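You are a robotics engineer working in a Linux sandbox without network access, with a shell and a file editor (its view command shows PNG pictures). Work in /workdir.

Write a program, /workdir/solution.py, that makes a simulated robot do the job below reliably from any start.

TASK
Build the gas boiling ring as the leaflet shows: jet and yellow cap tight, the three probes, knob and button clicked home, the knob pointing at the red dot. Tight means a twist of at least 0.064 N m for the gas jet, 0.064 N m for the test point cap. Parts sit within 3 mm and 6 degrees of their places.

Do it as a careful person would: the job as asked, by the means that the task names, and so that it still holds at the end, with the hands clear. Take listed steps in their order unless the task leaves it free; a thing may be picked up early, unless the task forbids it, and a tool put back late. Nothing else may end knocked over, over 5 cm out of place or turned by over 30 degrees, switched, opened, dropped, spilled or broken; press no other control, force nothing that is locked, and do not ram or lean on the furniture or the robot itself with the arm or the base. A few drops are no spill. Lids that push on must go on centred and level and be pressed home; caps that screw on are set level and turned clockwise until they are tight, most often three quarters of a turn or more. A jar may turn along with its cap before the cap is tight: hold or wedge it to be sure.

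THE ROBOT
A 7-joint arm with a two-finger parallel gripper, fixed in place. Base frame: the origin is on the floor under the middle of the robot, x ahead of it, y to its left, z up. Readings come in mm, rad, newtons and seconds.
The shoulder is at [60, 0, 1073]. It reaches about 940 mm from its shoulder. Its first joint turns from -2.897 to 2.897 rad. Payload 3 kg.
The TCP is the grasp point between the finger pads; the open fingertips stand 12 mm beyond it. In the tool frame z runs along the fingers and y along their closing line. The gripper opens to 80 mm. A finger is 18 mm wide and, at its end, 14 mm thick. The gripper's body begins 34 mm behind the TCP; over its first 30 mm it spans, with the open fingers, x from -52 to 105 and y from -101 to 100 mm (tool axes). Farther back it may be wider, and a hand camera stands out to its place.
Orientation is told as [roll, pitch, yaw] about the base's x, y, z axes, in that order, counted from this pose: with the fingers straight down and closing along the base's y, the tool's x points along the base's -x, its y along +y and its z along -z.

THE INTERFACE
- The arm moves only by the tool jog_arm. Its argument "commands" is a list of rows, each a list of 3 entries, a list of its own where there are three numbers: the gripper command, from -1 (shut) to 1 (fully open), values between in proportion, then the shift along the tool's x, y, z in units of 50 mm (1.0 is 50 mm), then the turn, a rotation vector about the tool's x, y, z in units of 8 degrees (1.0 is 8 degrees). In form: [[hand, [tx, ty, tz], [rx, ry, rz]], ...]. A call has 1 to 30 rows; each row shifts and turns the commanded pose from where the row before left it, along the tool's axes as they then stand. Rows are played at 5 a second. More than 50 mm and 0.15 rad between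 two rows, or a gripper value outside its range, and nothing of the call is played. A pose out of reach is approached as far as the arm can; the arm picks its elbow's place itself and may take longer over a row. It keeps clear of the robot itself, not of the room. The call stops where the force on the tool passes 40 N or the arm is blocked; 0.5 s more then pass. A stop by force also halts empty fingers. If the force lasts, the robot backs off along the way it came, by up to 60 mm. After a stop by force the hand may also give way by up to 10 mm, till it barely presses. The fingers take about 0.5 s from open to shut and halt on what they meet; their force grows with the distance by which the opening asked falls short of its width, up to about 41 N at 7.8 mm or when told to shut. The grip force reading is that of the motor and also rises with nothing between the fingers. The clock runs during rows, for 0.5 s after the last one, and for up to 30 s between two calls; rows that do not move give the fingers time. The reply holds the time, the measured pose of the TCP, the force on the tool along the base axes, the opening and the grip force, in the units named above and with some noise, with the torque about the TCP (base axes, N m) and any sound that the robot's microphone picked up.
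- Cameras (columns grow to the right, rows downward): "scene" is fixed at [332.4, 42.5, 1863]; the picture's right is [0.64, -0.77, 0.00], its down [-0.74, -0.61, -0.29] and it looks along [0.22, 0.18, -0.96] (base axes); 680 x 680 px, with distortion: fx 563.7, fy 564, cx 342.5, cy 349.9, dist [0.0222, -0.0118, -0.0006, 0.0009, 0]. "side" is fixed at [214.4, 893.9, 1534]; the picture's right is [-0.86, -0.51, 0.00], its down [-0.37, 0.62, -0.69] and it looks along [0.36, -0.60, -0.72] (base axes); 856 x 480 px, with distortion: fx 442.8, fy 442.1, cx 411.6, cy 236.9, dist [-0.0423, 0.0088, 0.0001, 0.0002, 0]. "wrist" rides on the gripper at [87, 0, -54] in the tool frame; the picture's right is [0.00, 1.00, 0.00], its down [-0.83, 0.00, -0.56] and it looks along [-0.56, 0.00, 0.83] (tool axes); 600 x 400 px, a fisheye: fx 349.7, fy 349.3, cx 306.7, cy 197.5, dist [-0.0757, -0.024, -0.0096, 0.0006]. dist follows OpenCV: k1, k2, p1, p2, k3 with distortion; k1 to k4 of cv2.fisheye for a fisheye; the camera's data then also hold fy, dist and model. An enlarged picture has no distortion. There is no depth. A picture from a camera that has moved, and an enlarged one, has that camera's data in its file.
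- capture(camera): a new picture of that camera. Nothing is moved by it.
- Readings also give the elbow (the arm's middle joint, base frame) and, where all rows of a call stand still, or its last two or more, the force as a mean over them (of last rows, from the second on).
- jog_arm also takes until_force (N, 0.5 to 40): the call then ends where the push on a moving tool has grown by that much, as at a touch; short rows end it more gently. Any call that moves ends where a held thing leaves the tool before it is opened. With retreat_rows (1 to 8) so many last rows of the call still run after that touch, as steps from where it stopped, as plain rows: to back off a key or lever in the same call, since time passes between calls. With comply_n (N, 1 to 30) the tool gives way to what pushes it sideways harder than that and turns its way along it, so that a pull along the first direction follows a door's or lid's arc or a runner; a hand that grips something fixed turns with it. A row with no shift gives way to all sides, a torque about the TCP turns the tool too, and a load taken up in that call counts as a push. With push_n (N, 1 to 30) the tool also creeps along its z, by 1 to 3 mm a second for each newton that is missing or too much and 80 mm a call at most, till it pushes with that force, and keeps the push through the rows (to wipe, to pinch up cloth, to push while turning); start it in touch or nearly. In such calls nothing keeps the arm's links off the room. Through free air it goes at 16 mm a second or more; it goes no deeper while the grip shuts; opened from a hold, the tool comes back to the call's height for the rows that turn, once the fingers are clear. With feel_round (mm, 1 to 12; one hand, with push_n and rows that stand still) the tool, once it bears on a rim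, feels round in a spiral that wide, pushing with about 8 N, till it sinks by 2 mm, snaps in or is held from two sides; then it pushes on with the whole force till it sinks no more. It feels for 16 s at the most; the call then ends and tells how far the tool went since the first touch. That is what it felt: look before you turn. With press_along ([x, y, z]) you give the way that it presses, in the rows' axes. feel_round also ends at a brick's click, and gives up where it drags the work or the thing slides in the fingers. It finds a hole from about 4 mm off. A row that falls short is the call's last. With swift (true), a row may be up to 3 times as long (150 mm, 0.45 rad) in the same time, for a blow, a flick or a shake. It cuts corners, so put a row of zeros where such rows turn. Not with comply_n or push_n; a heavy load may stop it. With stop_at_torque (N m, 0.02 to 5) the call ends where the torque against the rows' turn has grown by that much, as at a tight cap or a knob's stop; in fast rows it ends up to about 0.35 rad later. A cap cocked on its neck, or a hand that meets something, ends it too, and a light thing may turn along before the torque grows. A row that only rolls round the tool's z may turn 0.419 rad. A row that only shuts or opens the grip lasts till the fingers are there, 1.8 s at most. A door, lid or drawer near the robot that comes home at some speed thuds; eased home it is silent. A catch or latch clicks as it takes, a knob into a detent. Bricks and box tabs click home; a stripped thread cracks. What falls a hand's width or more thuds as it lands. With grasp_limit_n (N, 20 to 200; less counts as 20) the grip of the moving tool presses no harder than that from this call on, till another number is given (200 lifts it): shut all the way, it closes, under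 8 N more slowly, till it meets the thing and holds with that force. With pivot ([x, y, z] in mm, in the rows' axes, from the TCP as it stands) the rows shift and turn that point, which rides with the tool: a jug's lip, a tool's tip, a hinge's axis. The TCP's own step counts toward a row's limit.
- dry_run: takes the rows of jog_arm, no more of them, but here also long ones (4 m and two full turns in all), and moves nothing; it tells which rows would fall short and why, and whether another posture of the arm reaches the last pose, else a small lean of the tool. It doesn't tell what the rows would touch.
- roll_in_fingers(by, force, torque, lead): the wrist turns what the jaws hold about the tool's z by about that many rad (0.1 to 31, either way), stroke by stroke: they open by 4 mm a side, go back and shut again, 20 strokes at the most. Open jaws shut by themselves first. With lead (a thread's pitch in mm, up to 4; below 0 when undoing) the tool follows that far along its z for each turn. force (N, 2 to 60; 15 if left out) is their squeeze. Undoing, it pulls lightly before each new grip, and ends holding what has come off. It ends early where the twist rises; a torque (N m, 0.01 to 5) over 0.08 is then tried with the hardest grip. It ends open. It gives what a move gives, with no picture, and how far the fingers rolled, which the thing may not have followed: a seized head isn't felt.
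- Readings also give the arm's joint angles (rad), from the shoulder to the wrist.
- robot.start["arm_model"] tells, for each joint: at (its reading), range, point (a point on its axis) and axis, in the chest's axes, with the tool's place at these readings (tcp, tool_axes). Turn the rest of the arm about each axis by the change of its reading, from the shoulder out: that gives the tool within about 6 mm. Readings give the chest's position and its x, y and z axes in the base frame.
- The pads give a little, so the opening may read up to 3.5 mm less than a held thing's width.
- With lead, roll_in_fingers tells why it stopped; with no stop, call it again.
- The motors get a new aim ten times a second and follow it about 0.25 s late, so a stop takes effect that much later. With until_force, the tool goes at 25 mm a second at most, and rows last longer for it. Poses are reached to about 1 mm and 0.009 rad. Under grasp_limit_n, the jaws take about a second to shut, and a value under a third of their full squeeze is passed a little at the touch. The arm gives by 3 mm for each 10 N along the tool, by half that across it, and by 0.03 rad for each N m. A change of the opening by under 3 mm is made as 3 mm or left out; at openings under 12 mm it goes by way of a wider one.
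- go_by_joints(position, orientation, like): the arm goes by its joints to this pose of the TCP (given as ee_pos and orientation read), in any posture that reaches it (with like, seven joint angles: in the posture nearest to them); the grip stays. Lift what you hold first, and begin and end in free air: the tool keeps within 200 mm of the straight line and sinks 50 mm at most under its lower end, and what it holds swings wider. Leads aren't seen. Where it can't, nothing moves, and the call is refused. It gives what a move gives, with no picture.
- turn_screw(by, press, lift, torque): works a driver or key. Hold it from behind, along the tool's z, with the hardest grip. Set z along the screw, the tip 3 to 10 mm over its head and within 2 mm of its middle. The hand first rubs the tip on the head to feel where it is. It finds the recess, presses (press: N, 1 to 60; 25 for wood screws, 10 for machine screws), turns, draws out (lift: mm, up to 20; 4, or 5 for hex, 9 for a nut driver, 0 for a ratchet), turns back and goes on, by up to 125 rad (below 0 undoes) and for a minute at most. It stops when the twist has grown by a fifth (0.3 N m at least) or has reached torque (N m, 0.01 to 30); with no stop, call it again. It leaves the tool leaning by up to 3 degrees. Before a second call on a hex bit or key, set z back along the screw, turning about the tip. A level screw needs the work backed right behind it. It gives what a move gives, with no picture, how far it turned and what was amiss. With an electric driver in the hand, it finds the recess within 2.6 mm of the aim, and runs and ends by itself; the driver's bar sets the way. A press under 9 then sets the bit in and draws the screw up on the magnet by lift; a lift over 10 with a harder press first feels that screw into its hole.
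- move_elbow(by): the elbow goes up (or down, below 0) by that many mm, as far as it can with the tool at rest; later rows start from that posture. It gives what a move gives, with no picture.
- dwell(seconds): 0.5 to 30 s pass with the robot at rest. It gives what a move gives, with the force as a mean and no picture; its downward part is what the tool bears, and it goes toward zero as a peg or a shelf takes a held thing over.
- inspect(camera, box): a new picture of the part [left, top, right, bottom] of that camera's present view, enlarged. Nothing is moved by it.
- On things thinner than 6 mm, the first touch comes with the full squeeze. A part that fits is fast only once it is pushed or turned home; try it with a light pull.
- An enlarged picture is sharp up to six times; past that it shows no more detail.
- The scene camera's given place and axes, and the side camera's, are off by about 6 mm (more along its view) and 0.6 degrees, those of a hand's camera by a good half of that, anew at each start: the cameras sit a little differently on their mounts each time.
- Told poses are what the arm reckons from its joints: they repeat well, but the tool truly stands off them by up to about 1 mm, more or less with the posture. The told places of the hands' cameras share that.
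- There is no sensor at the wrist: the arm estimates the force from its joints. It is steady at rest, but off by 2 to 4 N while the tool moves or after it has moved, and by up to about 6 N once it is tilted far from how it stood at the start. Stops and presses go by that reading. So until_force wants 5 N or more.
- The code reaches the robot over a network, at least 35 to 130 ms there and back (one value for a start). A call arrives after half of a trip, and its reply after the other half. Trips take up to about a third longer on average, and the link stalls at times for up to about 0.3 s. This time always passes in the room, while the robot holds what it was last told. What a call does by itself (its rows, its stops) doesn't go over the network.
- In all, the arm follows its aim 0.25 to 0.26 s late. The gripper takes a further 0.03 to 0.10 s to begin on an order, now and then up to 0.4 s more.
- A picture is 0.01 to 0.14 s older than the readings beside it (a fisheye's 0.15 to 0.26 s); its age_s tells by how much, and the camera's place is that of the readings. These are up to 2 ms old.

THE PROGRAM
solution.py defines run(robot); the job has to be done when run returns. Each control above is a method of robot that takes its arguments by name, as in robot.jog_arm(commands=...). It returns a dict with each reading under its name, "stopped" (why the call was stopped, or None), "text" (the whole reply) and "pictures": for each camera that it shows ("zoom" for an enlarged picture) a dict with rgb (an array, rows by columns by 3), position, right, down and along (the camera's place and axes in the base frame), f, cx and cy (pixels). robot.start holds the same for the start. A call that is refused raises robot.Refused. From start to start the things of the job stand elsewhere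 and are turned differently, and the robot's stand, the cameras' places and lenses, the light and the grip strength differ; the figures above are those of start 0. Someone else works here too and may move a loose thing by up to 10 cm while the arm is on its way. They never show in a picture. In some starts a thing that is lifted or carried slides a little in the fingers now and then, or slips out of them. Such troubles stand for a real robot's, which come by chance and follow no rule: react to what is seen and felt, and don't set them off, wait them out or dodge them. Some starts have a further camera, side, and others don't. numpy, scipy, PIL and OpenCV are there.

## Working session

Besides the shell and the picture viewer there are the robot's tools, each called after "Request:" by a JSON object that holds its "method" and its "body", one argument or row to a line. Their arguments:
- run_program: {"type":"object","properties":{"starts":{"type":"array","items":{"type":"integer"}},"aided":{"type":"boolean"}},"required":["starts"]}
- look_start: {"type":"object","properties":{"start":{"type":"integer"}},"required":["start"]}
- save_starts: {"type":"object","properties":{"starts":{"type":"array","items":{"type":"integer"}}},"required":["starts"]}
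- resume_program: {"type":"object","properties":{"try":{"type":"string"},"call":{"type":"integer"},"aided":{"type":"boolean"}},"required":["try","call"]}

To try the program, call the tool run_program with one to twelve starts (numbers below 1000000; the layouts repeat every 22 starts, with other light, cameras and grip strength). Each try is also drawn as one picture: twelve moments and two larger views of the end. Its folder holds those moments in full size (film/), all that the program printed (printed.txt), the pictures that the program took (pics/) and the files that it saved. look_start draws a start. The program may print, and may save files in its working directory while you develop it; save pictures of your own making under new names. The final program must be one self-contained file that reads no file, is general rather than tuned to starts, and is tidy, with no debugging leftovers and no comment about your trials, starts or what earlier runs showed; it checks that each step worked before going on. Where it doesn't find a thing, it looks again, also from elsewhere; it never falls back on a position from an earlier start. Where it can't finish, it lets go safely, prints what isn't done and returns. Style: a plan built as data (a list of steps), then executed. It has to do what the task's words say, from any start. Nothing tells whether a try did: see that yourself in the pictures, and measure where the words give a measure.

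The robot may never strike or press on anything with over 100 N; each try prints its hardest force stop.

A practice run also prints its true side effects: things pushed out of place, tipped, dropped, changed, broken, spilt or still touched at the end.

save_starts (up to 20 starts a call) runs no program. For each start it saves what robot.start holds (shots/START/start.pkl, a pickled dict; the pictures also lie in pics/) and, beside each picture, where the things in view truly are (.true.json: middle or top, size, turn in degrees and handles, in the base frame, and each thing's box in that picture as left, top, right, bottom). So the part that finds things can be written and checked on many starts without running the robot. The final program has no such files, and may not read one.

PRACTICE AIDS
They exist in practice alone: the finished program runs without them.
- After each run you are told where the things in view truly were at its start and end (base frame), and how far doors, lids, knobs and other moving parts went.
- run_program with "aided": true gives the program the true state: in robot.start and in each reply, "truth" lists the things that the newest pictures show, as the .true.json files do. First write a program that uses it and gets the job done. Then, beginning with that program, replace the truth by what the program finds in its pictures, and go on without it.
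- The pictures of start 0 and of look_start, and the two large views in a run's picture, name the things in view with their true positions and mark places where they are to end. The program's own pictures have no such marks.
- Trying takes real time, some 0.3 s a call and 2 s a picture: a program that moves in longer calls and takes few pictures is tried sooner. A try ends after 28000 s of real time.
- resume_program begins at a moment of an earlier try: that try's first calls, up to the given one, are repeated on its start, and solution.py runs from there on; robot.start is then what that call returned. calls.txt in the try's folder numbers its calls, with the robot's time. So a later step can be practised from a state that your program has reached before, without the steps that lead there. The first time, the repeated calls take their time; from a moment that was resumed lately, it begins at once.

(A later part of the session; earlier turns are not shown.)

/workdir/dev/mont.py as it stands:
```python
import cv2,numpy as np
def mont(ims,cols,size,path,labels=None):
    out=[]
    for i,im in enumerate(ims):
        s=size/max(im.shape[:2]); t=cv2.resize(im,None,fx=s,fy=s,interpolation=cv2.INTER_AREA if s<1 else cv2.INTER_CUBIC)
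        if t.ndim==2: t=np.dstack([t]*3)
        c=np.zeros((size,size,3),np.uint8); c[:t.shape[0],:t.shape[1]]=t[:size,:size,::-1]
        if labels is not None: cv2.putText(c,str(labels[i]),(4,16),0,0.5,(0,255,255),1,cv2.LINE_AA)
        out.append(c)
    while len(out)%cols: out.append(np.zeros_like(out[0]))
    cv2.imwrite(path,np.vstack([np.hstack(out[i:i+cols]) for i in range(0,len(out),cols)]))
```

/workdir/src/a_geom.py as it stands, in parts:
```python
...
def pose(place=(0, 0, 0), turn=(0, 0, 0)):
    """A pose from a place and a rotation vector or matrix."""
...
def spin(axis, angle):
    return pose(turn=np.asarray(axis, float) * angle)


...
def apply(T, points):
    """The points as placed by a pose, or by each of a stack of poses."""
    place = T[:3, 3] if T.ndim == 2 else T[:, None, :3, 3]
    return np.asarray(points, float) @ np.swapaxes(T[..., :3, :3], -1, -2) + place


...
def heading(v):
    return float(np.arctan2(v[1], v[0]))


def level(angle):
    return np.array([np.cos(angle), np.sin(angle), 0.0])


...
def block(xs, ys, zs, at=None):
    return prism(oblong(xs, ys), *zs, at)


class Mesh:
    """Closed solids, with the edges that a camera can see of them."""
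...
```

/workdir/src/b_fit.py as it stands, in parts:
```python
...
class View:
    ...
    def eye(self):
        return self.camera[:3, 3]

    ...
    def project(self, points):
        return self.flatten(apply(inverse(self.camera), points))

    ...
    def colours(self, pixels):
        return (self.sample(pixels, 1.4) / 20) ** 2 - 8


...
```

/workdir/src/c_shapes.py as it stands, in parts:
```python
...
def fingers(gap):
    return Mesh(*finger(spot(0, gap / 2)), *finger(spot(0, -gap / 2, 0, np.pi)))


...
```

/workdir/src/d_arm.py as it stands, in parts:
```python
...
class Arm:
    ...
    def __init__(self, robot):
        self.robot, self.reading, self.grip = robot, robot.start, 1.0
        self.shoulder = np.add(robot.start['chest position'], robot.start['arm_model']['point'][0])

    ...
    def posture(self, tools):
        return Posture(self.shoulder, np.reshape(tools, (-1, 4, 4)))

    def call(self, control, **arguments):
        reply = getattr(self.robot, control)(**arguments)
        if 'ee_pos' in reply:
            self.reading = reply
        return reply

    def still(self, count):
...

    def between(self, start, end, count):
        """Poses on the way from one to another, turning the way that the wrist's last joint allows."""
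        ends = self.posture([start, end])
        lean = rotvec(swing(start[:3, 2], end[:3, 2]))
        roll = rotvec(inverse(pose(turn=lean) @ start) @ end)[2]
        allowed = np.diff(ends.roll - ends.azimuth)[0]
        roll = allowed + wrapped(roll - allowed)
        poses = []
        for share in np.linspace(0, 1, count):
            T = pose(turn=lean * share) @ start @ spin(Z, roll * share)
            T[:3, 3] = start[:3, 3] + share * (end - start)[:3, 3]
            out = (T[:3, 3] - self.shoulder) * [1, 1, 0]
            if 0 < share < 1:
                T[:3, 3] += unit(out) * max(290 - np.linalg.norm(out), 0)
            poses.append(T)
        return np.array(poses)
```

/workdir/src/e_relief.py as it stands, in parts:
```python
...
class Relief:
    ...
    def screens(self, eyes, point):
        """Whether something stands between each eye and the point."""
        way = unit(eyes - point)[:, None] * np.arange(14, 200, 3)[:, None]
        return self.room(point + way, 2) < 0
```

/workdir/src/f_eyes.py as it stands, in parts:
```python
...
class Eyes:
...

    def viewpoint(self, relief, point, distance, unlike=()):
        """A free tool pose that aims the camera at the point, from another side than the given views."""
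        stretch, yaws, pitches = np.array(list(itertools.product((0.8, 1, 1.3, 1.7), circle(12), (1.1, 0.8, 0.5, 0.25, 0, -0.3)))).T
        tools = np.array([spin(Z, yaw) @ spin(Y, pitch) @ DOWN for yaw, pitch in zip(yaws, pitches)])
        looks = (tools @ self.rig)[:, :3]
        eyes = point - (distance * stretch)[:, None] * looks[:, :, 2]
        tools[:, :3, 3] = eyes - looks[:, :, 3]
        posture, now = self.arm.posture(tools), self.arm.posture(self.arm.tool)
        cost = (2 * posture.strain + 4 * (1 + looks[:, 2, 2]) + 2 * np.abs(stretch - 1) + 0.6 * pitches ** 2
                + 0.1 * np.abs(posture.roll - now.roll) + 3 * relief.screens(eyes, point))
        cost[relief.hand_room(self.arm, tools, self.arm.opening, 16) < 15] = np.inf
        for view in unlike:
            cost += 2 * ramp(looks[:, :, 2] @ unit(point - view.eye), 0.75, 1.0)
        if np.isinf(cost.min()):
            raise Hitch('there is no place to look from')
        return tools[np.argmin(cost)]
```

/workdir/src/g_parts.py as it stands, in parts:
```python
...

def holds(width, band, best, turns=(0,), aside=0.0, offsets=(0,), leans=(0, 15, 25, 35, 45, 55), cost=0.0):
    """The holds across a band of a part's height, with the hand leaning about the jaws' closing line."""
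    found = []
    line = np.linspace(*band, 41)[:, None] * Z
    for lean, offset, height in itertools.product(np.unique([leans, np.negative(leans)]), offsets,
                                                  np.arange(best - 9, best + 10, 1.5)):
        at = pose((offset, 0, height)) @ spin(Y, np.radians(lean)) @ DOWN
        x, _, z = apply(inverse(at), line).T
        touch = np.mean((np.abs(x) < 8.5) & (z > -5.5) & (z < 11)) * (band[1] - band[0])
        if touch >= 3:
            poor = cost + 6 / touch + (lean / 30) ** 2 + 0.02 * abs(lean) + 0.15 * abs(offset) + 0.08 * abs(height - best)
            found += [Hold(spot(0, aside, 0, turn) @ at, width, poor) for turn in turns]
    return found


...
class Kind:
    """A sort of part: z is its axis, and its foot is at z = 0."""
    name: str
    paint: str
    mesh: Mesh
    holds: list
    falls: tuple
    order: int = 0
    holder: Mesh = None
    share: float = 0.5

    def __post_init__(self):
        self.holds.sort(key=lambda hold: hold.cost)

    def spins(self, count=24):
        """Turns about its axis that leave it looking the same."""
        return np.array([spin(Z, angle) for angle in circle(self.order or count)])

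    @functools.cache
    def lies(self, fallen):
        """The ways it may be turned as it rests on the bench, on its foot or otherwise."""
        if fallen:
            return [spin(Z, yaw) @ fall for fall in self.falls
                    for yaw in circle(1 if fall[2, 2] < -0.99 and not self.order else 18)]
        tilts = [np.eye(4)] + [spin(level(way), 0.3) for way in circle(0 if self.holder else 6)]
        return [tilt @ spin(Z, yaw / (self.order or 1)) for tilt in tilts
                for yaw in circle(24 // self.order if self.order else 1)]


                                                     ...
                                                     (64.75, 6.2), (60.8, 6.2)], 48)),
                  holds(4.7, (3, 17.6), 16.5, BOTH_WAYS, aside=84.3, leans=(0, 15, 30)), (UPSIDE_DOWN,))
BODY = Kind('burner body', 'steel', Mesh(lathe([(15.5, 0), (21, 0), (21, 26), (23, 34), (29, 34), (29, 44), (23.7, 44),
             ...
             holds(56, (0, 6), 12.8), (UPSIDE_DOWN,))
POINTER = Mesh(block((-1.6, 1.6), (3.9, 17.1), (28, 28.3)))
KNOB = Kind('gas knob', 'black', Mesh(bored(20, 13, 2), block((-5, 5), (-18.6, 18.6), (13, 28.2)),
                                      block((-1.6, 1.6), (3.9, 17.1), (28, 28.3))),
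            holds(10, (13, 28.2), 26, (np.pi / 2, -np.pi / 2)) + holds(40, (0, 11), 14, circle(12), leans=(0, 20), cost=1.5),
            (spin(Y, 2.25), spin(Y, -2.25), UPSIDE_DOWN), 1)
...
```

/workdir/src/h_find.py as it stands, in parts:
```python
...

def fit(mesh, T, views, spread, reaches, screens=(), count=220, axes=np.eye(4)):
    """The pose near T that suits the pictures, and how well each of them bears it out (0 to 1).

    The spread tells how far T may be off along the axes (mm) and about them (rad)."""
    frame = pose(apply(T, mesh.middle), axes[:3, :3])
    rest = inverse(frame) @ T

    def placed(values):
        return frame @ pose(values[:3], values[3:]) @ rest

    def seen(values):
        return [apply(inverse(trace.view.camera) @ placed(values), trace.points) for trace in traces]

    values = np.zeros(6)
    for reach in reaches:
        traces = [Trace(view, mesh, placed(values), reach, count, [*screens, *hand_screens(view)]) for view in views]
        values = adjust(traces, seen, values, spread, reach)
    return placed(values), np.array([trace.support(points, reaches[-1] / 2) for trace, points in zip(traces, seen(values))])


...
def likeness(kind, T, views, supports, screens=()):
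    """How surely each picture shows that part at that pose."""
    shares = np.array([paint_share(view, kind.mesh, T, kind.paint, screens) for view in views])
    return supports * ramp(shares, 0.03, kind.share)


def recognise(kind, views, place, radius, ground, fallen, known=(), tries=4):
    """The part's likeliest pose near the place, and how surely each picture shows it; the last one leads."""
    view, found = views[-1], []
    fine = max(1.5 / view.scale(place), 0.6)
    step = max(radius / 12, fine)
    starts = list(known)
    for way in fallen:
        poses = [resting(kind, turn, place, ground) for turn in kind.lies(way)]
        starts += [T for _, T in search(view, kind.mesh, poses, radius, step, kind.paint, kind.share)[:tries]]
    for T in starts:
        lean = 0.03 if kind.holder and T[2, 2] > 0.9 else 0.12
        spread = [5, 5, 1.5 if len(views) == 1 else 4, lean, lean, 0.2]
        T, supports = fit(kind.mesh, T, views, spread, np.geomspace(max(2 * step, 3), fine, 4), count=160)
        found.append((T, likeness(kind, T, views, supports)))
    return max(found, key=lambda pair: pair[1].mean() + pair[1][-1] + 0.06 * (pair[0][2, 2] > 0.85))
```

```bash
cd /workdir && cat src/i_bench.py dev/lib.py dev/build.py dev/collect.py dev/t3.py
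```

```text
# ---------------------------------------------------------------- what stands on the bench

@dataclass(eq=False)
class Part:
    kind: Kind
    pose: np.ndarray = None
    score: float = 0.0

    @property
    def middle(self):
        return apply(self.pose, self.kind.mesh.middle)

    def overlaps(self, other):
        ours, theirs = (apply(part.pose, part.kind.mesh.skin(part.kind.mesh.size / 14)[0]) for part in (self, other))
        if np.linalg.norm(self.middle - other.middle) > self.kind.mesh.size + other.kind.mesh.size:
            return False
        near = np.linalg.norm(ours[:, None, :2] - theirs[:, :2], axis=-1) < 5
        return max(near.any(axis=0).mean(), near.any(axis=1).mean()) > 0.35


def find_base(view, guess):
    """The base's pose near a guess of its middle, and how surely the picture shows it."""
    poses = [spot(*guess, yaw) for yaw in circle(72)]
    found = [fit(BASE, T, [view], [20, 20, 10, 1e-3, 1e-3, 0.1], (10, 6, 4, 2.5, 1.5), count=400)
             for _, T in search(view, BASE, poses, 150, 6)[:4]]
    T, support = max(found, key=lambda pair: pair[1][0])
    return T, support[0]


def calibrate(base, views):
    """The base's pose, and how the hand's camera sits on its mount, from pictures of the base and the fingers."""
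    def placed(values):
        return base @ pose(values[:3], values[3:6]), pose(values[6:9], values[9:])

    def seen(values):
        T, mount = placed(values)
        return [apply(inverse(trace.view.told @ mount) @ (T if mesh is BASE else trace.view.tool), trace.points)
                for trace, mesh in zip(traces, meshes)]

    values = np.zeros(12)
    meshes = [BASE] * len(views) + [fingers(round(view.opening, 1)) for view in views]
    for reach in (12, 8, 5, 3, 2, 1.5, 1, 0.8):
        T, mount = placed(values)
        for view in views:
            view.camera = view.told @ mount
        traces = [Trace(view, BASE, T, reach, 500, hand_screens(view)) for view in views]
        traces += [Trace(view, mesh, view.tool, reach, 150) for view, mesh in zip(views, meshes[len(views):])]
        values = adjust(traces, seen, values, [15, 15, 15, 1e-3, 1e-3, 0.05, 3, 3, 3, 0.008, 0.008, 0.008], reach)
    return *placed(values), min(trace.support(points, 0.5) for trace, points in zip(traces[:len(views)], seen(values)))


def find_leaflet(view, front):
    """The leaflet's pose, given a frame at the base's far edge whose y points away from the robot."""
    poses = [front @ spot(x, 70, 0, turn) for x in (-120, 0, 120) for turn in np.radians(np.arange(-36, 37, 3))]
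    found = [fit(LEAFLET, T, [view], [20, 20, 1, 1e-3, 1e-3, 0.1], (10, 6, 4), count=300)
             for _, T in search(view, LEAFLET, poses, 90, 5, 'steel')[:6]]
    scores = [support[0] * paint_share(view, LEAFLET, T, 'steel') for T, support in found]
    return found[np.argmax(scores)][0], max(scores)


def map_ground(views, floor):
    """The bench's top with its mats and the cloth."""
    ground = Relief(floor)
    cells = np.mgrid[:Relief.COUNT, :Relief.COUNT]
    for name, rise, lift, least in (('green', MAT, MAT, 20000), ('copper', 60, 25, 2500)):
        points = np.dstack([ground.places(*cells), np.full(cells[0].shape, floor + lift)]).astype(np.float32)
        votes = np.zeros((2, *cells[0].shape), np.float32)
        for view in views:
            pixels = view.project(points).astype(np.float32)
            weight = np.clip(unit(view.eye - points)[..., 2] - 0.5, 0, 1).astype(np.float32)
            votes += [weight * cv2.remap(paint(view, mask), pixels, None, cv2.INTER_LINEAR)
                      for mask in (name, 'bench' if name == 'green' else 'clear')]
        mask = cv2.morphologyEx((votes[0] > 0.5 * votes[1] + 0.02).astype(np.uint8), cv2.MORPH_OPEN, np.ones((3, 3)))
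        mask = cv2.morphologyEx(mask, cv2.MORPH_CLOSE, np.ones((17, 17)))
        for contour in cv2.findContours(mask, cv2.RETR_EXTERNAL, cv2.CHAIN_APPROX_SIMPLE)[0]:
            hull = cv2.convexHull(contour)
            if cv2.contourArea(hull) * Relief.CELL ** 2 > least:
                cv2.fillConvexPoly(ground.heights, hull, floor + rise)
    return ground


def find_parts(views, ground, wanted, others, fallen):
    """The wanted kinds' parts in the pictures, the surest first; each takes up a place of its own."""
    found = []
    for kind in sorted(set(wanted), key=lambda kind: -kind.mesh.size):
        turns = kind.lies(False)[:24 if kind is PAN_REST else 1] + (kind.lies(True) if fallen else [])
        marks = [(score, apply(T, kind.mesh.middle), view) for view in views for score, T in sweep(view, kind, ground, turns)]
        tried = []
        for _, place, view in sorted(marks, key=lambda mark: -mark[0]):
            fresh = all(np.linalg.norm(place - other) > 12 for other, seen_in in tried if seen_in is view)
            if fresh and len(tried) < 4 + 4 * wanted.count(kind) and not any(
                    np.linalg.norm((place - part.middle)[:2]) < part.kind.mesh.size / 2 and part.kind.paint == kind.paint
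                    and part.kind.mesh.size > 2 * kind.mesh.size for part in [*others, *found] if part.score > SURE):
                tried.append((place, view))
                ways = (False, True) if fallen or kind in ROLLERS else (False,)
                T, scores = recognise(kind, [view], place, 12, ground, ways, tries=2)
                found.append(Part(kind, T, scores[0] * paint_share(view, kind.mesh, T, 'clear')))
    wanted, parts = list(wanted), []
    for part in sorted(found, key=lambda part: -part.score):
        if part.kind in wanted and part.score > SEEN and not any(part.overlaps(other) for other in [*others, *parts]):
            wanted.remove(part.kind)
            parts.append(part)
    return parts


SEEN, SURE = 0.15, 0.4
ROLLERS = (JET, YELLOW_CAP, BUTTON)
import glob,pickle,sys,os,json,time
sys.path.insert(0,'/workdir/dev')
from mont import mont
for _f in sorted(glob.glob('/workdir/src/*.py')):
    exec(compile(open(_f).read(),_f,'exec'))
np.set_printoptions(precision=2,suppress=True,linewidth=170)
def draw(view,mesh,T,count=700,im=None,screens=(),col=None):
    im=view.rgb.copy() if im is None else im
    t=Trace(view,mesh,T,0.5,count,screens)
    if not len(t.points): return im
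    m,w=t.match(apply(inverse(view.camera)@T,t.points),max(0.25,1/t.scale))
    for p,ww in zip(t.pixels,w):
        cv2.circle(im,(int(p[0]*8),int(p[1]*8)),8,col or ((0,255,0) if ww>0.15 else (255,0,255)),-1,cv2.LINE_AA,3)
    return im
def asview(d):
    v=View.__new__(View); v.__dict__.update(d); v.kept={}; return v
def loadlog(run):
    log,truth=pickle.load(open(run+'/log.pkl','rb')); return [(n,asview(d)) for n,d in log],truth
import glob,sys
s=''.join(open(f).read() for f in sorted(glob.glob('/workdir/src/*.py')))
for extra in sys.argv[1:]: s+='\n\n'+open(extra).read()
open('/workdir/solution.py','w').write(s)
print(len(s.split('\n')),'lines')
import pickle
def run(robot):
    arm=Arm(robot); eyes=Eyes(arm); log=[]
    truth={}
    def note(r):
        for t in r.get('truth',[]): truth[(t['name'],round(t['centre'][0]/25),round(t['centre'][1]/25))]=t
    note(robot.start)
    inner=arm.call
    def call(c,**k):
        r=inner(c,**k); note(r); return r
    arm.call=call
    relief=Relief(750)
    def go(T):
        P=arm.between(arm.tool,T,12)
        need=max(0,20-relief.hand_room(arm,P[1:-1],80,16).min())
        arm.move(*([raised(p,need) for p in P]+[T] if need else P[1:]))
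        e=np.linalg.norm((arm.tool-T)[:3,3])
        if e>3: print('short',e,T[:3,3],arm.reading['joint angles'])
    def look(name,p,d,r,unlike=()):
        go(eyes.viewpoint(relief,np.array(p,float),d,unlike)); v=eyes.zoom(p,r); v.kept={}; log.append((name,v.__dict__)); return v
    b=[t for t in truth.values() if t['name']=='gas boiling ring'][0]
    B=np.array([*b['centre'][:2],810.]); n=level(np.radians(b['yaw']+90)); n*=np.sign(n@(B-arm.shoulder)); e=np.cross(n,Z)
    relief.add(PLATE_TOP,spot(*B,heading(e))); 
    for k in (-150,0,150): relief.add(LEAFLET,spot(*(B+150*n+k*e)[:2],740,heading(e)))
    relief.add(Mesh(block((140,420),(0,160),(0,1))),spot(*B[:2],830,heading(e)))
    look('over',B+n*30,560,300)
    look('base',B,330,170)
    for k in (-500,-260,260,480): look('tile',B+e*k-Z*60-n*30,400,230)
    for t in list(truth.values()):
        if t['name'] in('gas jet','burner body','flame ring','burner cap','gas knob','knob bezel','igniter'):
            v=look(t['name'],t['centre'],210,100)
            if t['name'] in ('gas jet','burner body'): look(t['name'],t['centre'],160,45,[v])
    print(arm.reading['clock'],arm.reading['joint angles'])
    pickle.dump((log,list(truth.values())),open('log.pkl','wb'))
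from lib import *
KINDS={k.name:k for k in globals().values() if isinstance(k,Kind)}
runs=sorted(glob.glob('runs/01[34]_start*'))
ims=[]
for r in runs:
    L,truth=loadlog(r); t0=time.time()
    b=[t for t in truth if t['name']=='gas boiling ring'][0]
    over=L[0][1]
    T,s=find_base(over,np.array([b['centre'][0]+70,b['centre'][1]-60,810]))
    t1=time.time()
    V=[v for n,v in L if n in('over','base')]+[v for n,v in L if n=='tile'][1:3]
    base,M,sc=calibrate(T,V)
    for n,v in L: v.camera=v.told@M
    t2=time.time()
    n=base[:3,1]*np.sign(base[:3,1]@base[:3,3]); c=apply(base,[0,-24,-PLATE])
    TL,sl=find_leaflet(over,spot(*(c+143*n),heading(n)-np.pi/2))
    tiles=[v for n,v in L if n=='tile']
    g=map_ground(tiles+[over],base[2,3]-PLATE); g.add(BASE,base); g.add(LEAFLET,TL)
    t3=time.time()
    P=find_parts(tiles,g,list(KINDS.values())+[PAN_REST]*3,[],False)
    t4=time.time()
    print(r[-8:],f'base {s:.2f} {sc:.2f}',apply(base,[0,-15,0])-b['centre'],round(np.degrees(heading(base[:3,0]))-b['yaw'],1),M[:3,3],f'leaf {sl:.2f}',apply(inverse(base),TL[:3,3]).round(),np.diff([t0,t1,t2,t3,t4]).round(1))
    row=[]
    for p in P:
        ts=[t for t in truth if t['name']==p.kind.name]
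        if ts:
            t=min(ts,key=lambda t:np.linalg.norm(p.middle-t['centre']))
            row.append(f"{p.kind.name[-6:]}:{p.score:.2f}/{np.linalg.norm(p.middle-t['centre']):.0f}/{np.degrees(angle_between(p.pose[:3,2],Z))-t['tilt']:.0f}")
        else: row.append(f"YELLOW:{p.score:.2f}/{np.degrees(angle_between(p.pose[:3,2],Z)):.0f}")
        g.add(p.kind.mesh,p.pose)
    print('   ',len(P),' '.join(row))
    ims.append(draw(over,LEAFLET,TL,300,draw(over,BASE,base,300)))
    c=g.cells(base[:3,3]); h=g.heights[c[0]-370:c[0]+370,c[1]-370:c[1]+370]
    ims.append(np.uint8(np.clip(np.sqrt(np.maximum(h-738,0))*25,0,255)))
mont(ims,6,320,'v/a.png')
```

View /workdir/start0/pics/000_scene.png

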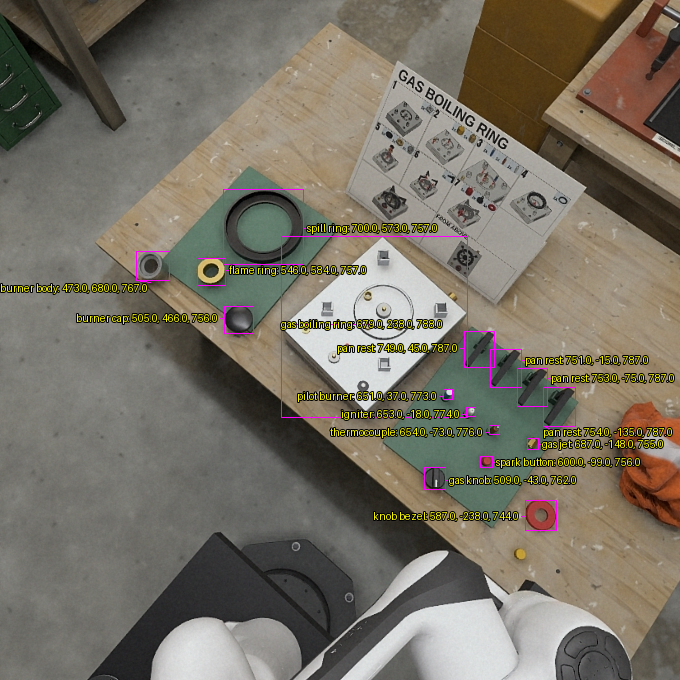

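```bash
cd /workdir && ls v | head -100; ls runs; cat dev/x0.py; cat dev/e5.py | head -80; cat dev/mont.py
```

```text
a.png
b.png
leaf.png
sc0.png
sc1.png
003_start0
004_start0
005_start3
006_start3
007_start3
008_start3
009_start3
010_start3
011_start3
012_start3
013_start0
013_start4
014_start10
014_start14
014_start18
014_start2
014_start8
014_start9
import numpy as np, cv2, pickle
from scipy.spatial.transform import Rotation as Rot
R0=np.diag([-1.,1,-1])
def Rof(o): return Rot.from_euler('xyz',o).as_matrix()@R0
def oof(R): return Rot.from_matrix(R@R0).as_euler('xyz')
def Rz(a): return Rot.from_rotvec([0,0,a]).as_matrix()
def tool(yaw,pitch=0,roll=0): return Rof([roll,pitch,yaw])
class A:
    def __init__(s,robot):
        s.r=robot; s.last=robot.start; s.g=1; s.n=0
        w=robot.start['pictures']['wrist']; s.w=w
        s.tc=s.R.T@(w['position']-s.p); s.Rc=s.R.T@np.array([w['right'],w['down'],w['along']]).T
        s.log=[]
    @property
    def p(s): return np.array(s.last['ee_pos'])
    @property
    def R(s): return Rof(s.last['orientation'])
    def call(s,name,**k):
        r=getattr(s.r,name)(**k); s.n+=1
        if 'ee_pos' in r: s.last=r
        return r
    def rows(s,p,R,step=40,ang=0.13,p0=None,Ra=None):
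        p0=s.p if p0 is None else p0; Ra=s.R if Ra is None else Ra
        rv=Rot.from_matrix(Ra.T@R).as_rotvec(); d=np.array(p,float)-p0
        n=max(1,int(np.ceil(max(np.linalg.norm(d)/step,np.linalg.norm(rv)/ang))))
        out=[]
        for i in range(n):
            Ri=Ra@Rot.from_rotvec(rv*i/n).as_matrix()
            out.append([s.g,list(Ri.T@d/n/50),list(rv/n/np.radians(8))])
        return out
    def move(s,p,R=None,step=40,**k):
        R=s.R if R is None else R
        rows=s.rows(p,R,step)
        for i in range(0,len(rows),30): r=s.call('jog_arm',commands=rows[i:i+30],**k)
        if r['stopped'] and 'until_force' not in k: print('STOP',r['stopped'])
        return r
    def grip(s,w,**k):
        s.g=w/40-1; return s.call('jog_arm',commands=[[s.g,[0,0,0],[0,0,0]]]*3,**k)
    def px(s,X):
        c=(s.R@s.Rc).T@(np.array(X,float)-s.p-s.R@s.tc); w=s.w
        uv,_=cv2.fisheye.projectPoints(c.reshape(1,1,3),np.zeros(3),np.zeros(3),np.array([[w['f'],0,w['cx']],[0,w['fy'],w['cy']],[0,0,1]]),w['dist'])
        return uv.ravel(),np.linalg.norm(c)
    def zoom(s,X,rad,name=''):
        uv,d=s.px(X); h=max(rad/d*350,30)
        b=[max(0,uv[0]-h),max(0,uv[1]-h),min(600,uv[0]+h),min(400,uv[1]+h)]
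        r=s.call('inspect',camera='wrist',box=[int(round(x)) for x in b])
        s.log.append(dict(name=name,n=s.n,p=s.p,R=s.R,q=s.last['joint angles'],pic=r['pictures']['zoom']))
        return r['pictures']['zoom']
    def look(s,X,yaw,dist,pitch=0):
        R=tool(yaw,pitch); c=np.array(X,float)-R@s.Rc[:,2]*dist
        return s.move(c-R@s.tc,R)
    def dump(s): pickle.dump(s.log,open('log.pkl','wb'))
    def show(s,t=''):
        r=s.last; print(t,r['clock'],r['ee_pos'],r['orientation'],'F',r['force'],r.get('mean force'),'T',r['torque'],'w',r['grip_width'],r['finger_force'],r['stopped'])
    def fine(s,p,R=None,n=3,v=False):
        R=s.R if R is None else R
        for i in range(n):
            rows=s.rows(p,R)
            for k in range(0,len(rows),28): s.call('jog_arm',commands=rows[k:k+28]+[[s.g,[0,0,0],[0,0,0]]]*2)
            e=s.p-p; er=Rot.from_matrix(s.R@R.T).as_rotvec()
            if v: print('  err',e.round(2),(er*1000).round(0))
            if np.linalg.norm(e)<0.2 and np.linalg.norm(er)<0.003: break
    def say(s,t=''):
        skip=('joint','elbow','chest','orientation','truth')
        print(t,'|',' ; '.join(l for l in s.last['text'].split('\n') if not l.startswith(skip)))
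    def still(s,n=1): return [[s.g,[0,0,0],[0,0,0]]]*n
    def up(s,z): s.move([s.p[0],s.p[1],z])
def run(robot):
    a=A.__new__(A); a.r=robot; a.last=robot.start; a.n=0; a.log=[]; a.g=a.last['grip_width']/40-1
    r=robot.capture(camera='wrist'); w=r['pictures']['wrist']; a.w=w
    a.tc=a.R.T@(w['position']-a.p); a.Rc=a.R.T@np.array([w['right'],w['down'],w['along']]).T
    c=np.array([563.08,181.73,810.6]); Rb=Rz(np.radians(-92.54)); t=c+Rb@[-80,-137,0]
    a.say('start')
    for k in range(3):
        a.call('roll_in_fingers',by=6,force=20,torque=0.09,lead=1.0); a.say('roll'); print(a.p-t,a.last['orientation']); a.call('dwell',seconds=0.5); a.zoom(t+[0,0,10],20,'rolled')
    a.g=a.last['grip_width']/40-1
    def tq(s): a.call('dwell',seconds=1); print(s,a.last['orientation'][2],a.last['joint angles'][6],a.last['torque'],a.last['mean force'],a.last['grip_width'],[l for l in a.last['text'].split('\n') if 'heard' in l])
    tq('open'); a.grip(0); tq('shut')
    for i in range(14):
        a.call('jog_arm',commands=[[a.g,[0,0,0],[0,0,0.2]]]*2); h=[l for l in a.last['text'].split('\n') if 'heard' in l]; tq(f'turn {h}')
    a.grip(28); tq('open'); a.zoom(t+[0,0,10],20,'rolled')
    a.up(900)
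    cmd=a.p; R=a.R
    for step in (40,10,4,2.5):
      for d in ([30,0,0],[0,30,0],[-30,-30,20],[0,0,-20]):
        rows=a.rows(cmd+d,R,step,p0=cmd,Ra=R); cmd=cmd+d; a.call('jog_arm',commands=rows+a.still(2)); print(step,d,(a.p-cmd).round(1),(Rot.from_matrix(a.R@R.T).as_rotvec()*1000).round(0))
    for y in (0.5,1.0,-0.3,0):
        R2=tool(y); rows=a.rows(cmd+[0,0,10],R2,40,p0=cmd,Ra=R); R=R2;  a.call('jog_arm',commands=rows+a.still(2)); print('rot',(a.p-cmd-[0,0,10]).round(1),(Rot.from_matrix(a.R@R.T).as_rotvec()*1000).round(0))
        rows=a.rows(cmd,R,5,p0=cmd+[0,0,10],Ra=R);  a.call('jog_arm',commands=rows+a.still(2)); print('  then',(a.p-cmd).round(1),(Rot.from_matrix(a.R@R.T).as_rotvec()*1000).round(0))
    a.dump()
import cv2,numpy as np
def mont(ims,cols,size,path,labels=None):
    out=[]
    for i,im in enumerate(ims):
        s=size/max(im.shape[:2]); t=cv2.resize(im,None,fx=s,fy=s,interpolation=cv2.INTER_AREA if s<1 else cv2.INTER_CUBIC)
        if t.ndim==2: t=np.dstack([t]*3)
        c=np.zeros((size,size,3),np.uint8); c[:t.shape[0],:t.shape[1]]=t[:size,:size,::-1]
        if labels is not None: cv2.putText(c,str(labels[i]),(4,16),0,0.5,(0,255,255),1,cv2.LINE_AA)
        out.append(c)
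    while len(out)%cols: out.append(np.zeros_like(out[0]))
    cv2.imwrite(path,np.vstack([np.hstack(out[i:i+cols]) for i in range(0,len(out),cols)]))
```

View /workdir/v/leaf.png

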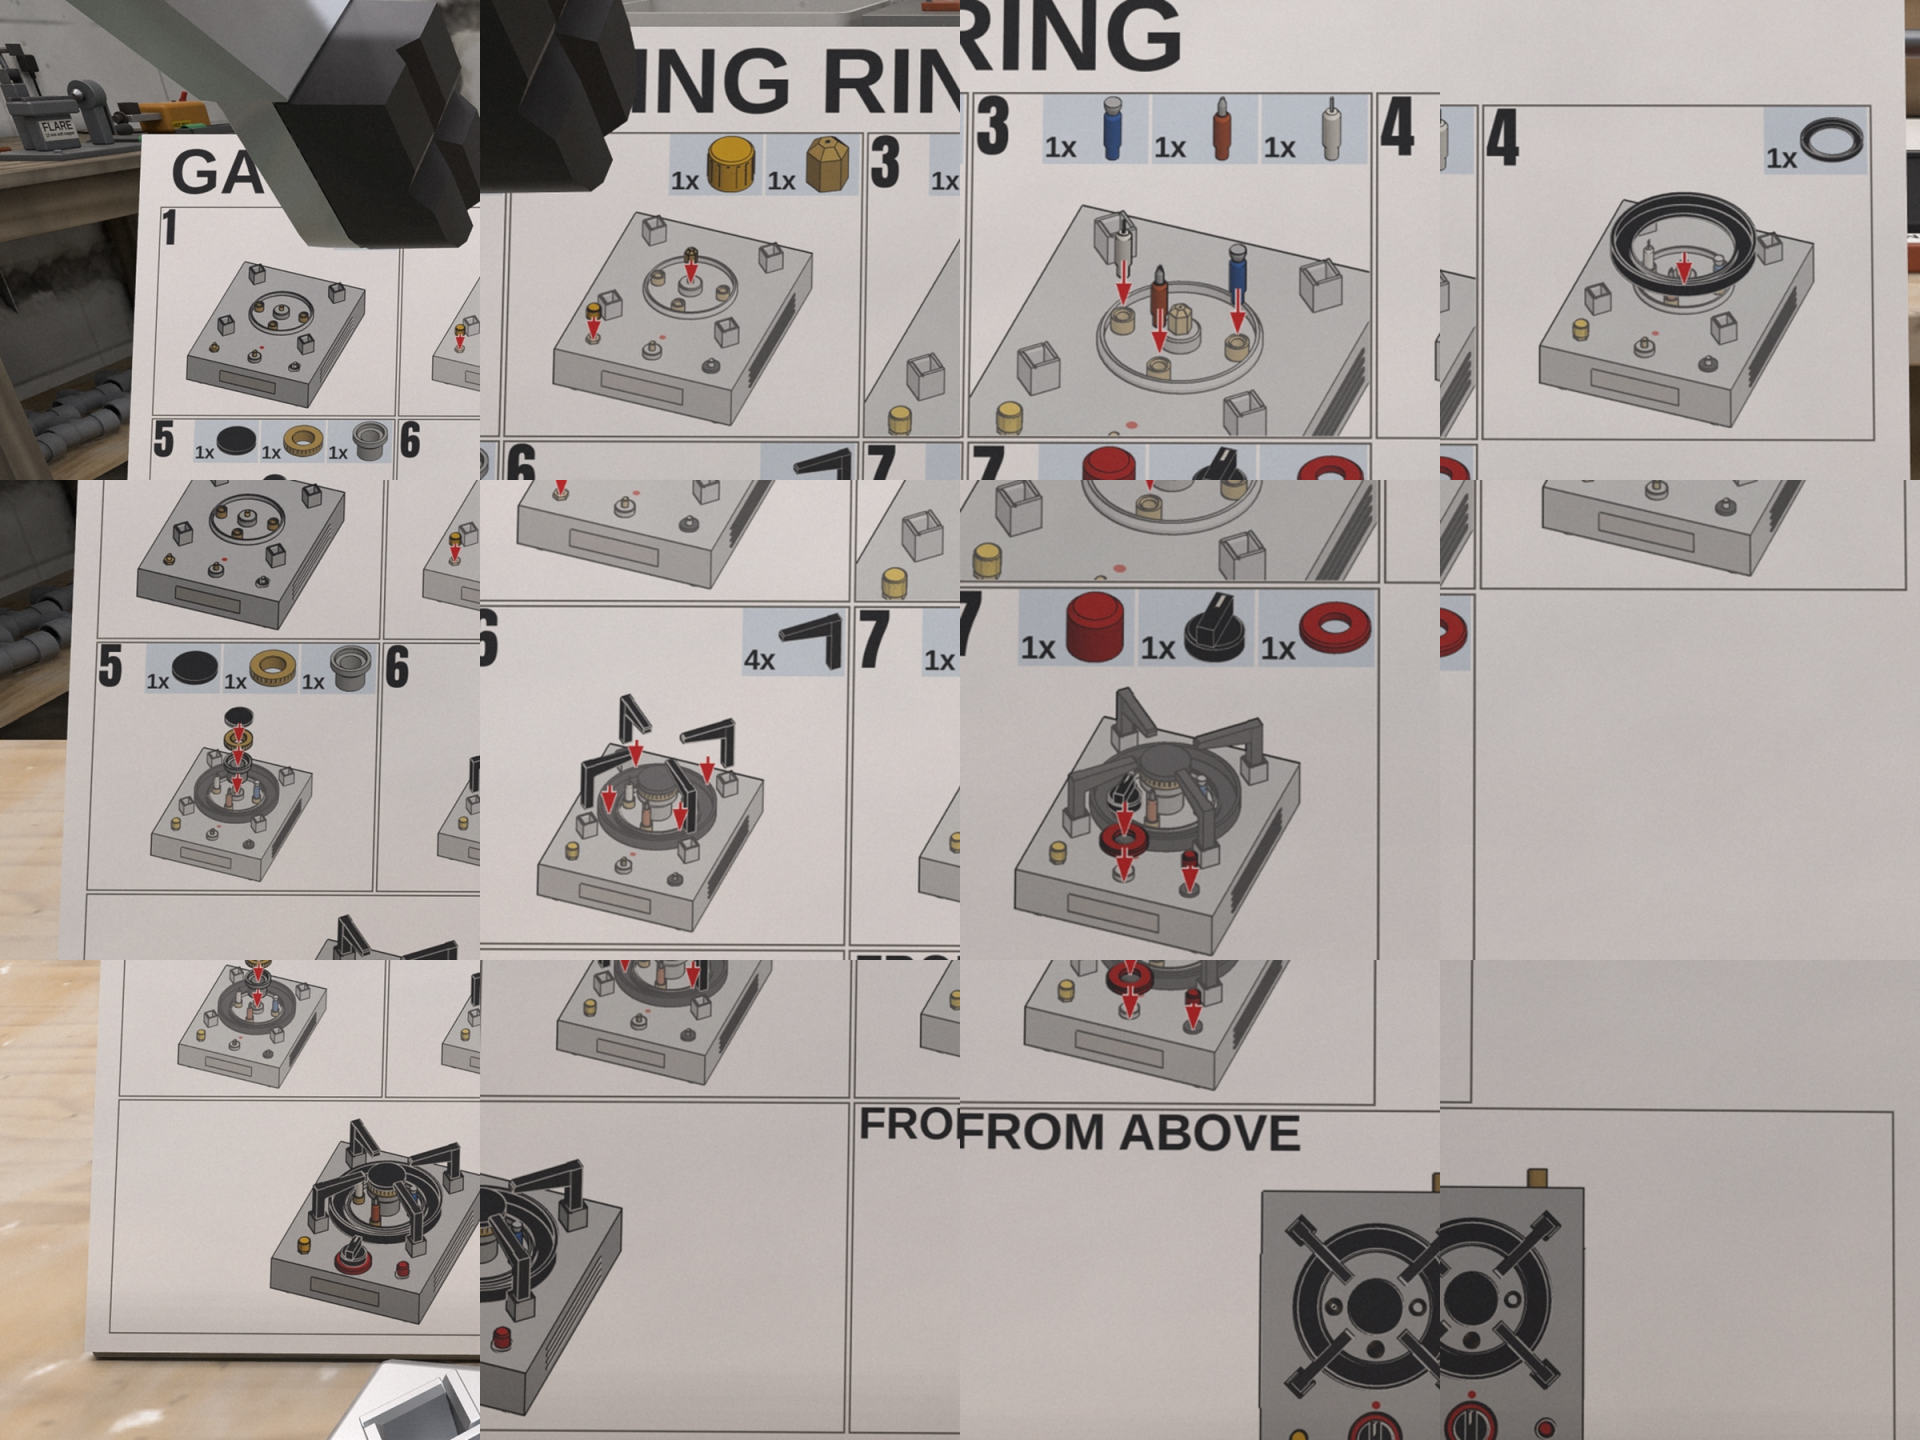

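```bash
cd /workdir && ls runs/014_start9 runs/014_start9/pics | head -40; cat runs/014_start9/printed.txt; ls shots/0 shots/0/pics; python - <<'E'
import json
print(open('shots/0/pics/000_scene.true.json').read()[:1800])
E
```

```text
runs/014_start9:
calls.txt
film
film.png
log.pkl
pics
printed.txt
solution.py

runs/014_start9/pics:
000_scene.json
000_scene.png
000_side.json
000_side.png
000_wrist.json
000_wrist.png
002_zoom.json
002_zoom.png
005_zoom.json
005_zoom.png
009_zoom.json
009_zoom.png
012_zoom.json
012_zoom.png
015_zoom.json
015_zoom.png
017_zoom.json
017_zoom.png
021_zoom.json
021_zoom.png
024_zoom.json
024_zoom.png
026_zoom.json
026_zoom.png
029_zoom.json
029_zoom.png
031_zoom.json
031_zoom.png
034_zoom.json
034_zoom.png
short 3.707278135394022 [ 410.34928609  716.06559161 1041.52671033] [1.044, 0.578, 0.136, 1.515, -1.023, 0.59, -1.78]
short 3.3904479076874336 [ 479.4441416    17.38051961 1058.71758575] [0.396, -0.459, -0.19, 2.613, -0.719, 0.953, -1.454]
73.1 [1.031, -0.068, -0.668, 2.695, -0.71, 0.84, -0.625]
shots/0:
pics
start.pkl

shots/0/pics:
000_scene.json
000_scene.png
000_scene.true.json
000_side.json
000_side.png
000_side.true.json
000_wrist.json
000_wrist.png
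000_wrist.true.json
{"time_s": 0.0, "things": [{"name": "gas boiling ring", "centre": [679.0, 238.0, 788.0], "size": [240.0, 310.0, 96.0], "yaw": -96.0, "tilt": 0, "foot_top_z": [740.0, 836.0], "box": [281, 236, 467, 417]}, {"name": "spill ring", "centre": [700.0, 573.0, 757.0], "size": [173.0, 173.0, 18.0], "yaw": -87.0, "tilt": 0, "foot_top_z": [748.0, 766.0], "box": [223, 189, 303, 264]}, {"name": "burner body", "centre": [473.0, 680.0, 767.0], "size": [58.0, 55.0, 44.0], "yaw": -10.0, "tilt": 15, "foot_top_z": [737.0, 796.0], "box": [136, 251, 169, 280]}, {"name": "flame ring", "centre": [546.0, 584.0, 757.0], "size": [58.0, 55.0, 19.0], "yaw": -156.0, "tilt": 0, "foot_top_z": [748.0, 767.0], "box": [197, 258, 225, 285]}, {"name": "burner cap", "centre": [505.0, 466.0, 756.0], "size": [58.0, 58.0, 16.0], "yaw": 43.0, "tilt": 0, "foot_top_z": [748.0, 764.0], "box": [224, 306, 253, 333]}, {"name": "pan rest", "centre": [749.0, 45.0, 787.0], "size": [81.0, 14.0, 80.0], "yaw": 2.0, "tilt": 2, "foot_top_z": [745.0, 828.0], "box": [464, 331, 494, 367]}, {"name": "pan rest", "centre": [751.0, -15.0, 787.0], "size": [81.0, 14.0, 80.0], "yaw": 2.0, "tilt": 2, "foot_top_z": [745.0, 828.0], "box": [490, 349, 521, 387]}, {"name": "pan rest", "centre": [753.0, -75.0, 787.0], "size": [81.0, 14.0, 80.0], "yaw": 2.0, "tilt": 2, "foot_top_z": [745.0, 828.0], "box": [517, 368, 547, 406]}, {"name": "pan rest", "centre": [754.0, -135.0, 787.0], "size": [81.0, 14.0, 80.0], "yaw": 2.0, "tilt": 2, "foot_top_z": [745.0, 828.0], "box": [543, 387, 575, 426]}, {"name": "knob bezel", "centre": [587.0, -238.0, 744.0], "size": [56.0, 53.0, 8.0], "yaw": -38.0, "tilt": 0, "foot_top_z": [740.0, 748.0], "box": [525, 500, 556, 530]}, {"name": "gas jet", "centre": [687.0, -148.0, 755.0], "size": [17.0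, 15.0, 20.0], "yaw"
```

```bash
cd /workdir && python - <<'E'
import re
def sub(path,a,b):
    s=open(path).read(); assert s.count(a)==1,(path,a,s.count(a)); open(path,'w').write(s.replace(a,b))
# arm: path sampling, sounds
sub('src/d_arm.py','''    def between(self, start, end, count):
        """Poses on the way from one to another, turning the way that the wrist's last joint allows."""''','''    def between(self, start, end, step, turn):
        """Poses on the way from one to another, turning the way that the wrist's last joint allows."""''')
sub('src/d_arm.py','''        poses = []
        for share in np.linspace(0, 1, count):''','''        count = max(np.linalg.norm((end - start)[:3, 3]) / step, (np.linalg.norm(lean) + abs(roll)) / turn)
        poses = []
        for share in np.linspace(0, 1, int(count) + 2):''')
sub('src/d_arm.py','''        if 'ee_pos' in reply:
            self.reading = reply
''','''        if 'ee_pos' in reply:
            self.reading = reply
        self.heard += [line for line in reply['text'].splitlines() if line.startswith('heard')]
''')
sub('src/d_arm.py','''self.robot, self.reading, self.grip = robot, robot.start, 1.0''','''self.robot, self.reading, self.grip, self.heard = robot, robot.start, 1.0, []''')
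sub('src/f_eyes.py','''def viewpoint(self, relief, point, distance, unlike=()):''','''def viewpoint(self, relief, point, distance, slant, unlike=()):''')
sub('src/f_eyes.py','''cost = (2 * posture.strain + 4 * (1 + looks[:, 2, 2]) + 2 * np.abs(stretch - 1) + 0.6 * pitches ** 2
                + 0.1 * np.abs(posture.roll - now.roll) + 3 * relief.screens(eyes, point))''','''cost = (2 * posture.strain + 3 * (np.arccos(-looks[:, 2, 2]) - slant) ** 2 + 2 * np.abs(stretch - 1)
                + 0.6 * pitches ** 2 + 0.1 * np.abs(posture.roll - now.roll) + 3 * relief.screens(eyes, point))''')
sub('src/h_find.py','''screens=(), count=220, axes=np.eye(4)):''','''screens=(), count=220, frame=None):''')
sub('src/h_find.py','''    The spread tells how far T may be off along the axes (mm) and about them (rad)."""
    frame = pose(apply(T, mesh.middle), axes[:3, :3])''','''    The spread tells how far T may be off along the frame's axes (mm) and about them (rad)."""
    frame = pose(apply(T, mesh.middle)) if frame is None else frame''')
sub('src/g_parts.py','''leans=(0, 15, 25, 35, 45, 55), cost=0.0):
    """The holds across a band of a part's height, with the hand leaning about the jaws' closing line."""''','''leans=(0, 15, 25, 35, 45, 55), cost=0.0,
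          above=-np.inf):
    """The holds across a band of a part's height, with the hand leaning about the jaws' closing line."""''')
sub('src/g_parts.py','''        if touch >= 3:''','''        if touch >= 3 and apply(at, fingers(0).corners)[:, 2].min() > above:''')
sub('src/g_parts.py','''aside=84.3, leans=(0, 15, 30))''','''aside=84.3, leans=(0, 15, 30), above=4)''')
sub('src/g_parts.py','''holds(10, (13, 28.2), 26, (np.pi / 2, -np.pi / 2)) + holds''','''holds(10, (13, 28.2), 26, (np.pi / 2, -np.pi / 2), above=14)
            + holds''')
sub('src/g_parts.py','''    @functools.cache
    def lies(self''','''    def squared(self, T):
        """The same pose of a round part, turned about its axis so that its y lies level."""
        return T if self.order else T @ spin(Z, heading(T[2, :2]))

    @functools.cache
    def lies(self''')
sub('src/h_find.py','''        found.append((T, likeness(kind, T, views, supports)))
    return max(found, key=lambda pair: pair[1].mean() + pair[1][-1] + 0.06 * (pair[0][2, 2] > 0.85))''','''        found.append((T, likeness(kind, T, views, supports)))
    T, scores = max(found, key=lambda pair: pair[1].mean() + pair[1][-1] + 0.06 * (pair[0][2, 2] > 0.85))
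    return pointed(T, views) if kind is KNOB else kind.squared(T), scores''')
sub('src/h_find.py','''def recognise(''','''def pointed(T, views):
    """The knob's pose, or that half a turn on: the one whose pointer lies on the white line."""
    line = np.linspace((0, 6, 28.2), (0, 15, 28.2), 8)
    return max((T, T @ spin(Z, np.pi)), key=lambda T: sum(view.colours(view.project(apply(T, line))).sum() for view in views))


def recognise(''')
sub('src/g_parts.py','''POINTER = Mesh(block((-1.6, 1.6), (3.9, 17.1), (28, 28.3)))
''','')
E
grep -n "heard" -r runs/01[0-2]*/printed.txt | head -5; python - <<'E'
import numpy as np, json,glob
for i in range(22):
    t=json.load(open(f'/workdir/shots/{i}/pics/000_scene.true.json'))['things']
    b=[x for x in t if x['name']=='gas boiling ring'][0]; c=np.array(b['centre'][:2])-[60,0]
    print(i,round(np.hypot(*c)),round(np.arctan2(c[1],c[0]),2),b['yaw'],end=' | ')
E
```

```text
0 663 0.37 -96.0 | 1 558 0.58 -85.0 | 2 587 -0.53 -135.0 | 3 521 0.36 -93.0 | 4 571 0.26 94.0 | 5 586 0.52 -93.0 | 6 624 0.59 -86.0 | 7 580 -0.43 -139.0 | 8 638 1.07 -52.0 | 9 532 0.53 89.0 | 10 550 0.43 -92.0 | 11 655 0.38 -90.0 | 12 666 1.09 -41.0 | 13 600 0.34 -93.0 | 14 602 0.42 -86.0 | 15 574 0.53 -90.0 | 16 619 1.09 -40.0 | 17 553 0.36 -84.0 | 18 597 -0.45 -135.0 | 19 624 0.37 87.0 | 20 572 0.4 -87.0 | 21 564 0.46 -94.0 | 
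```

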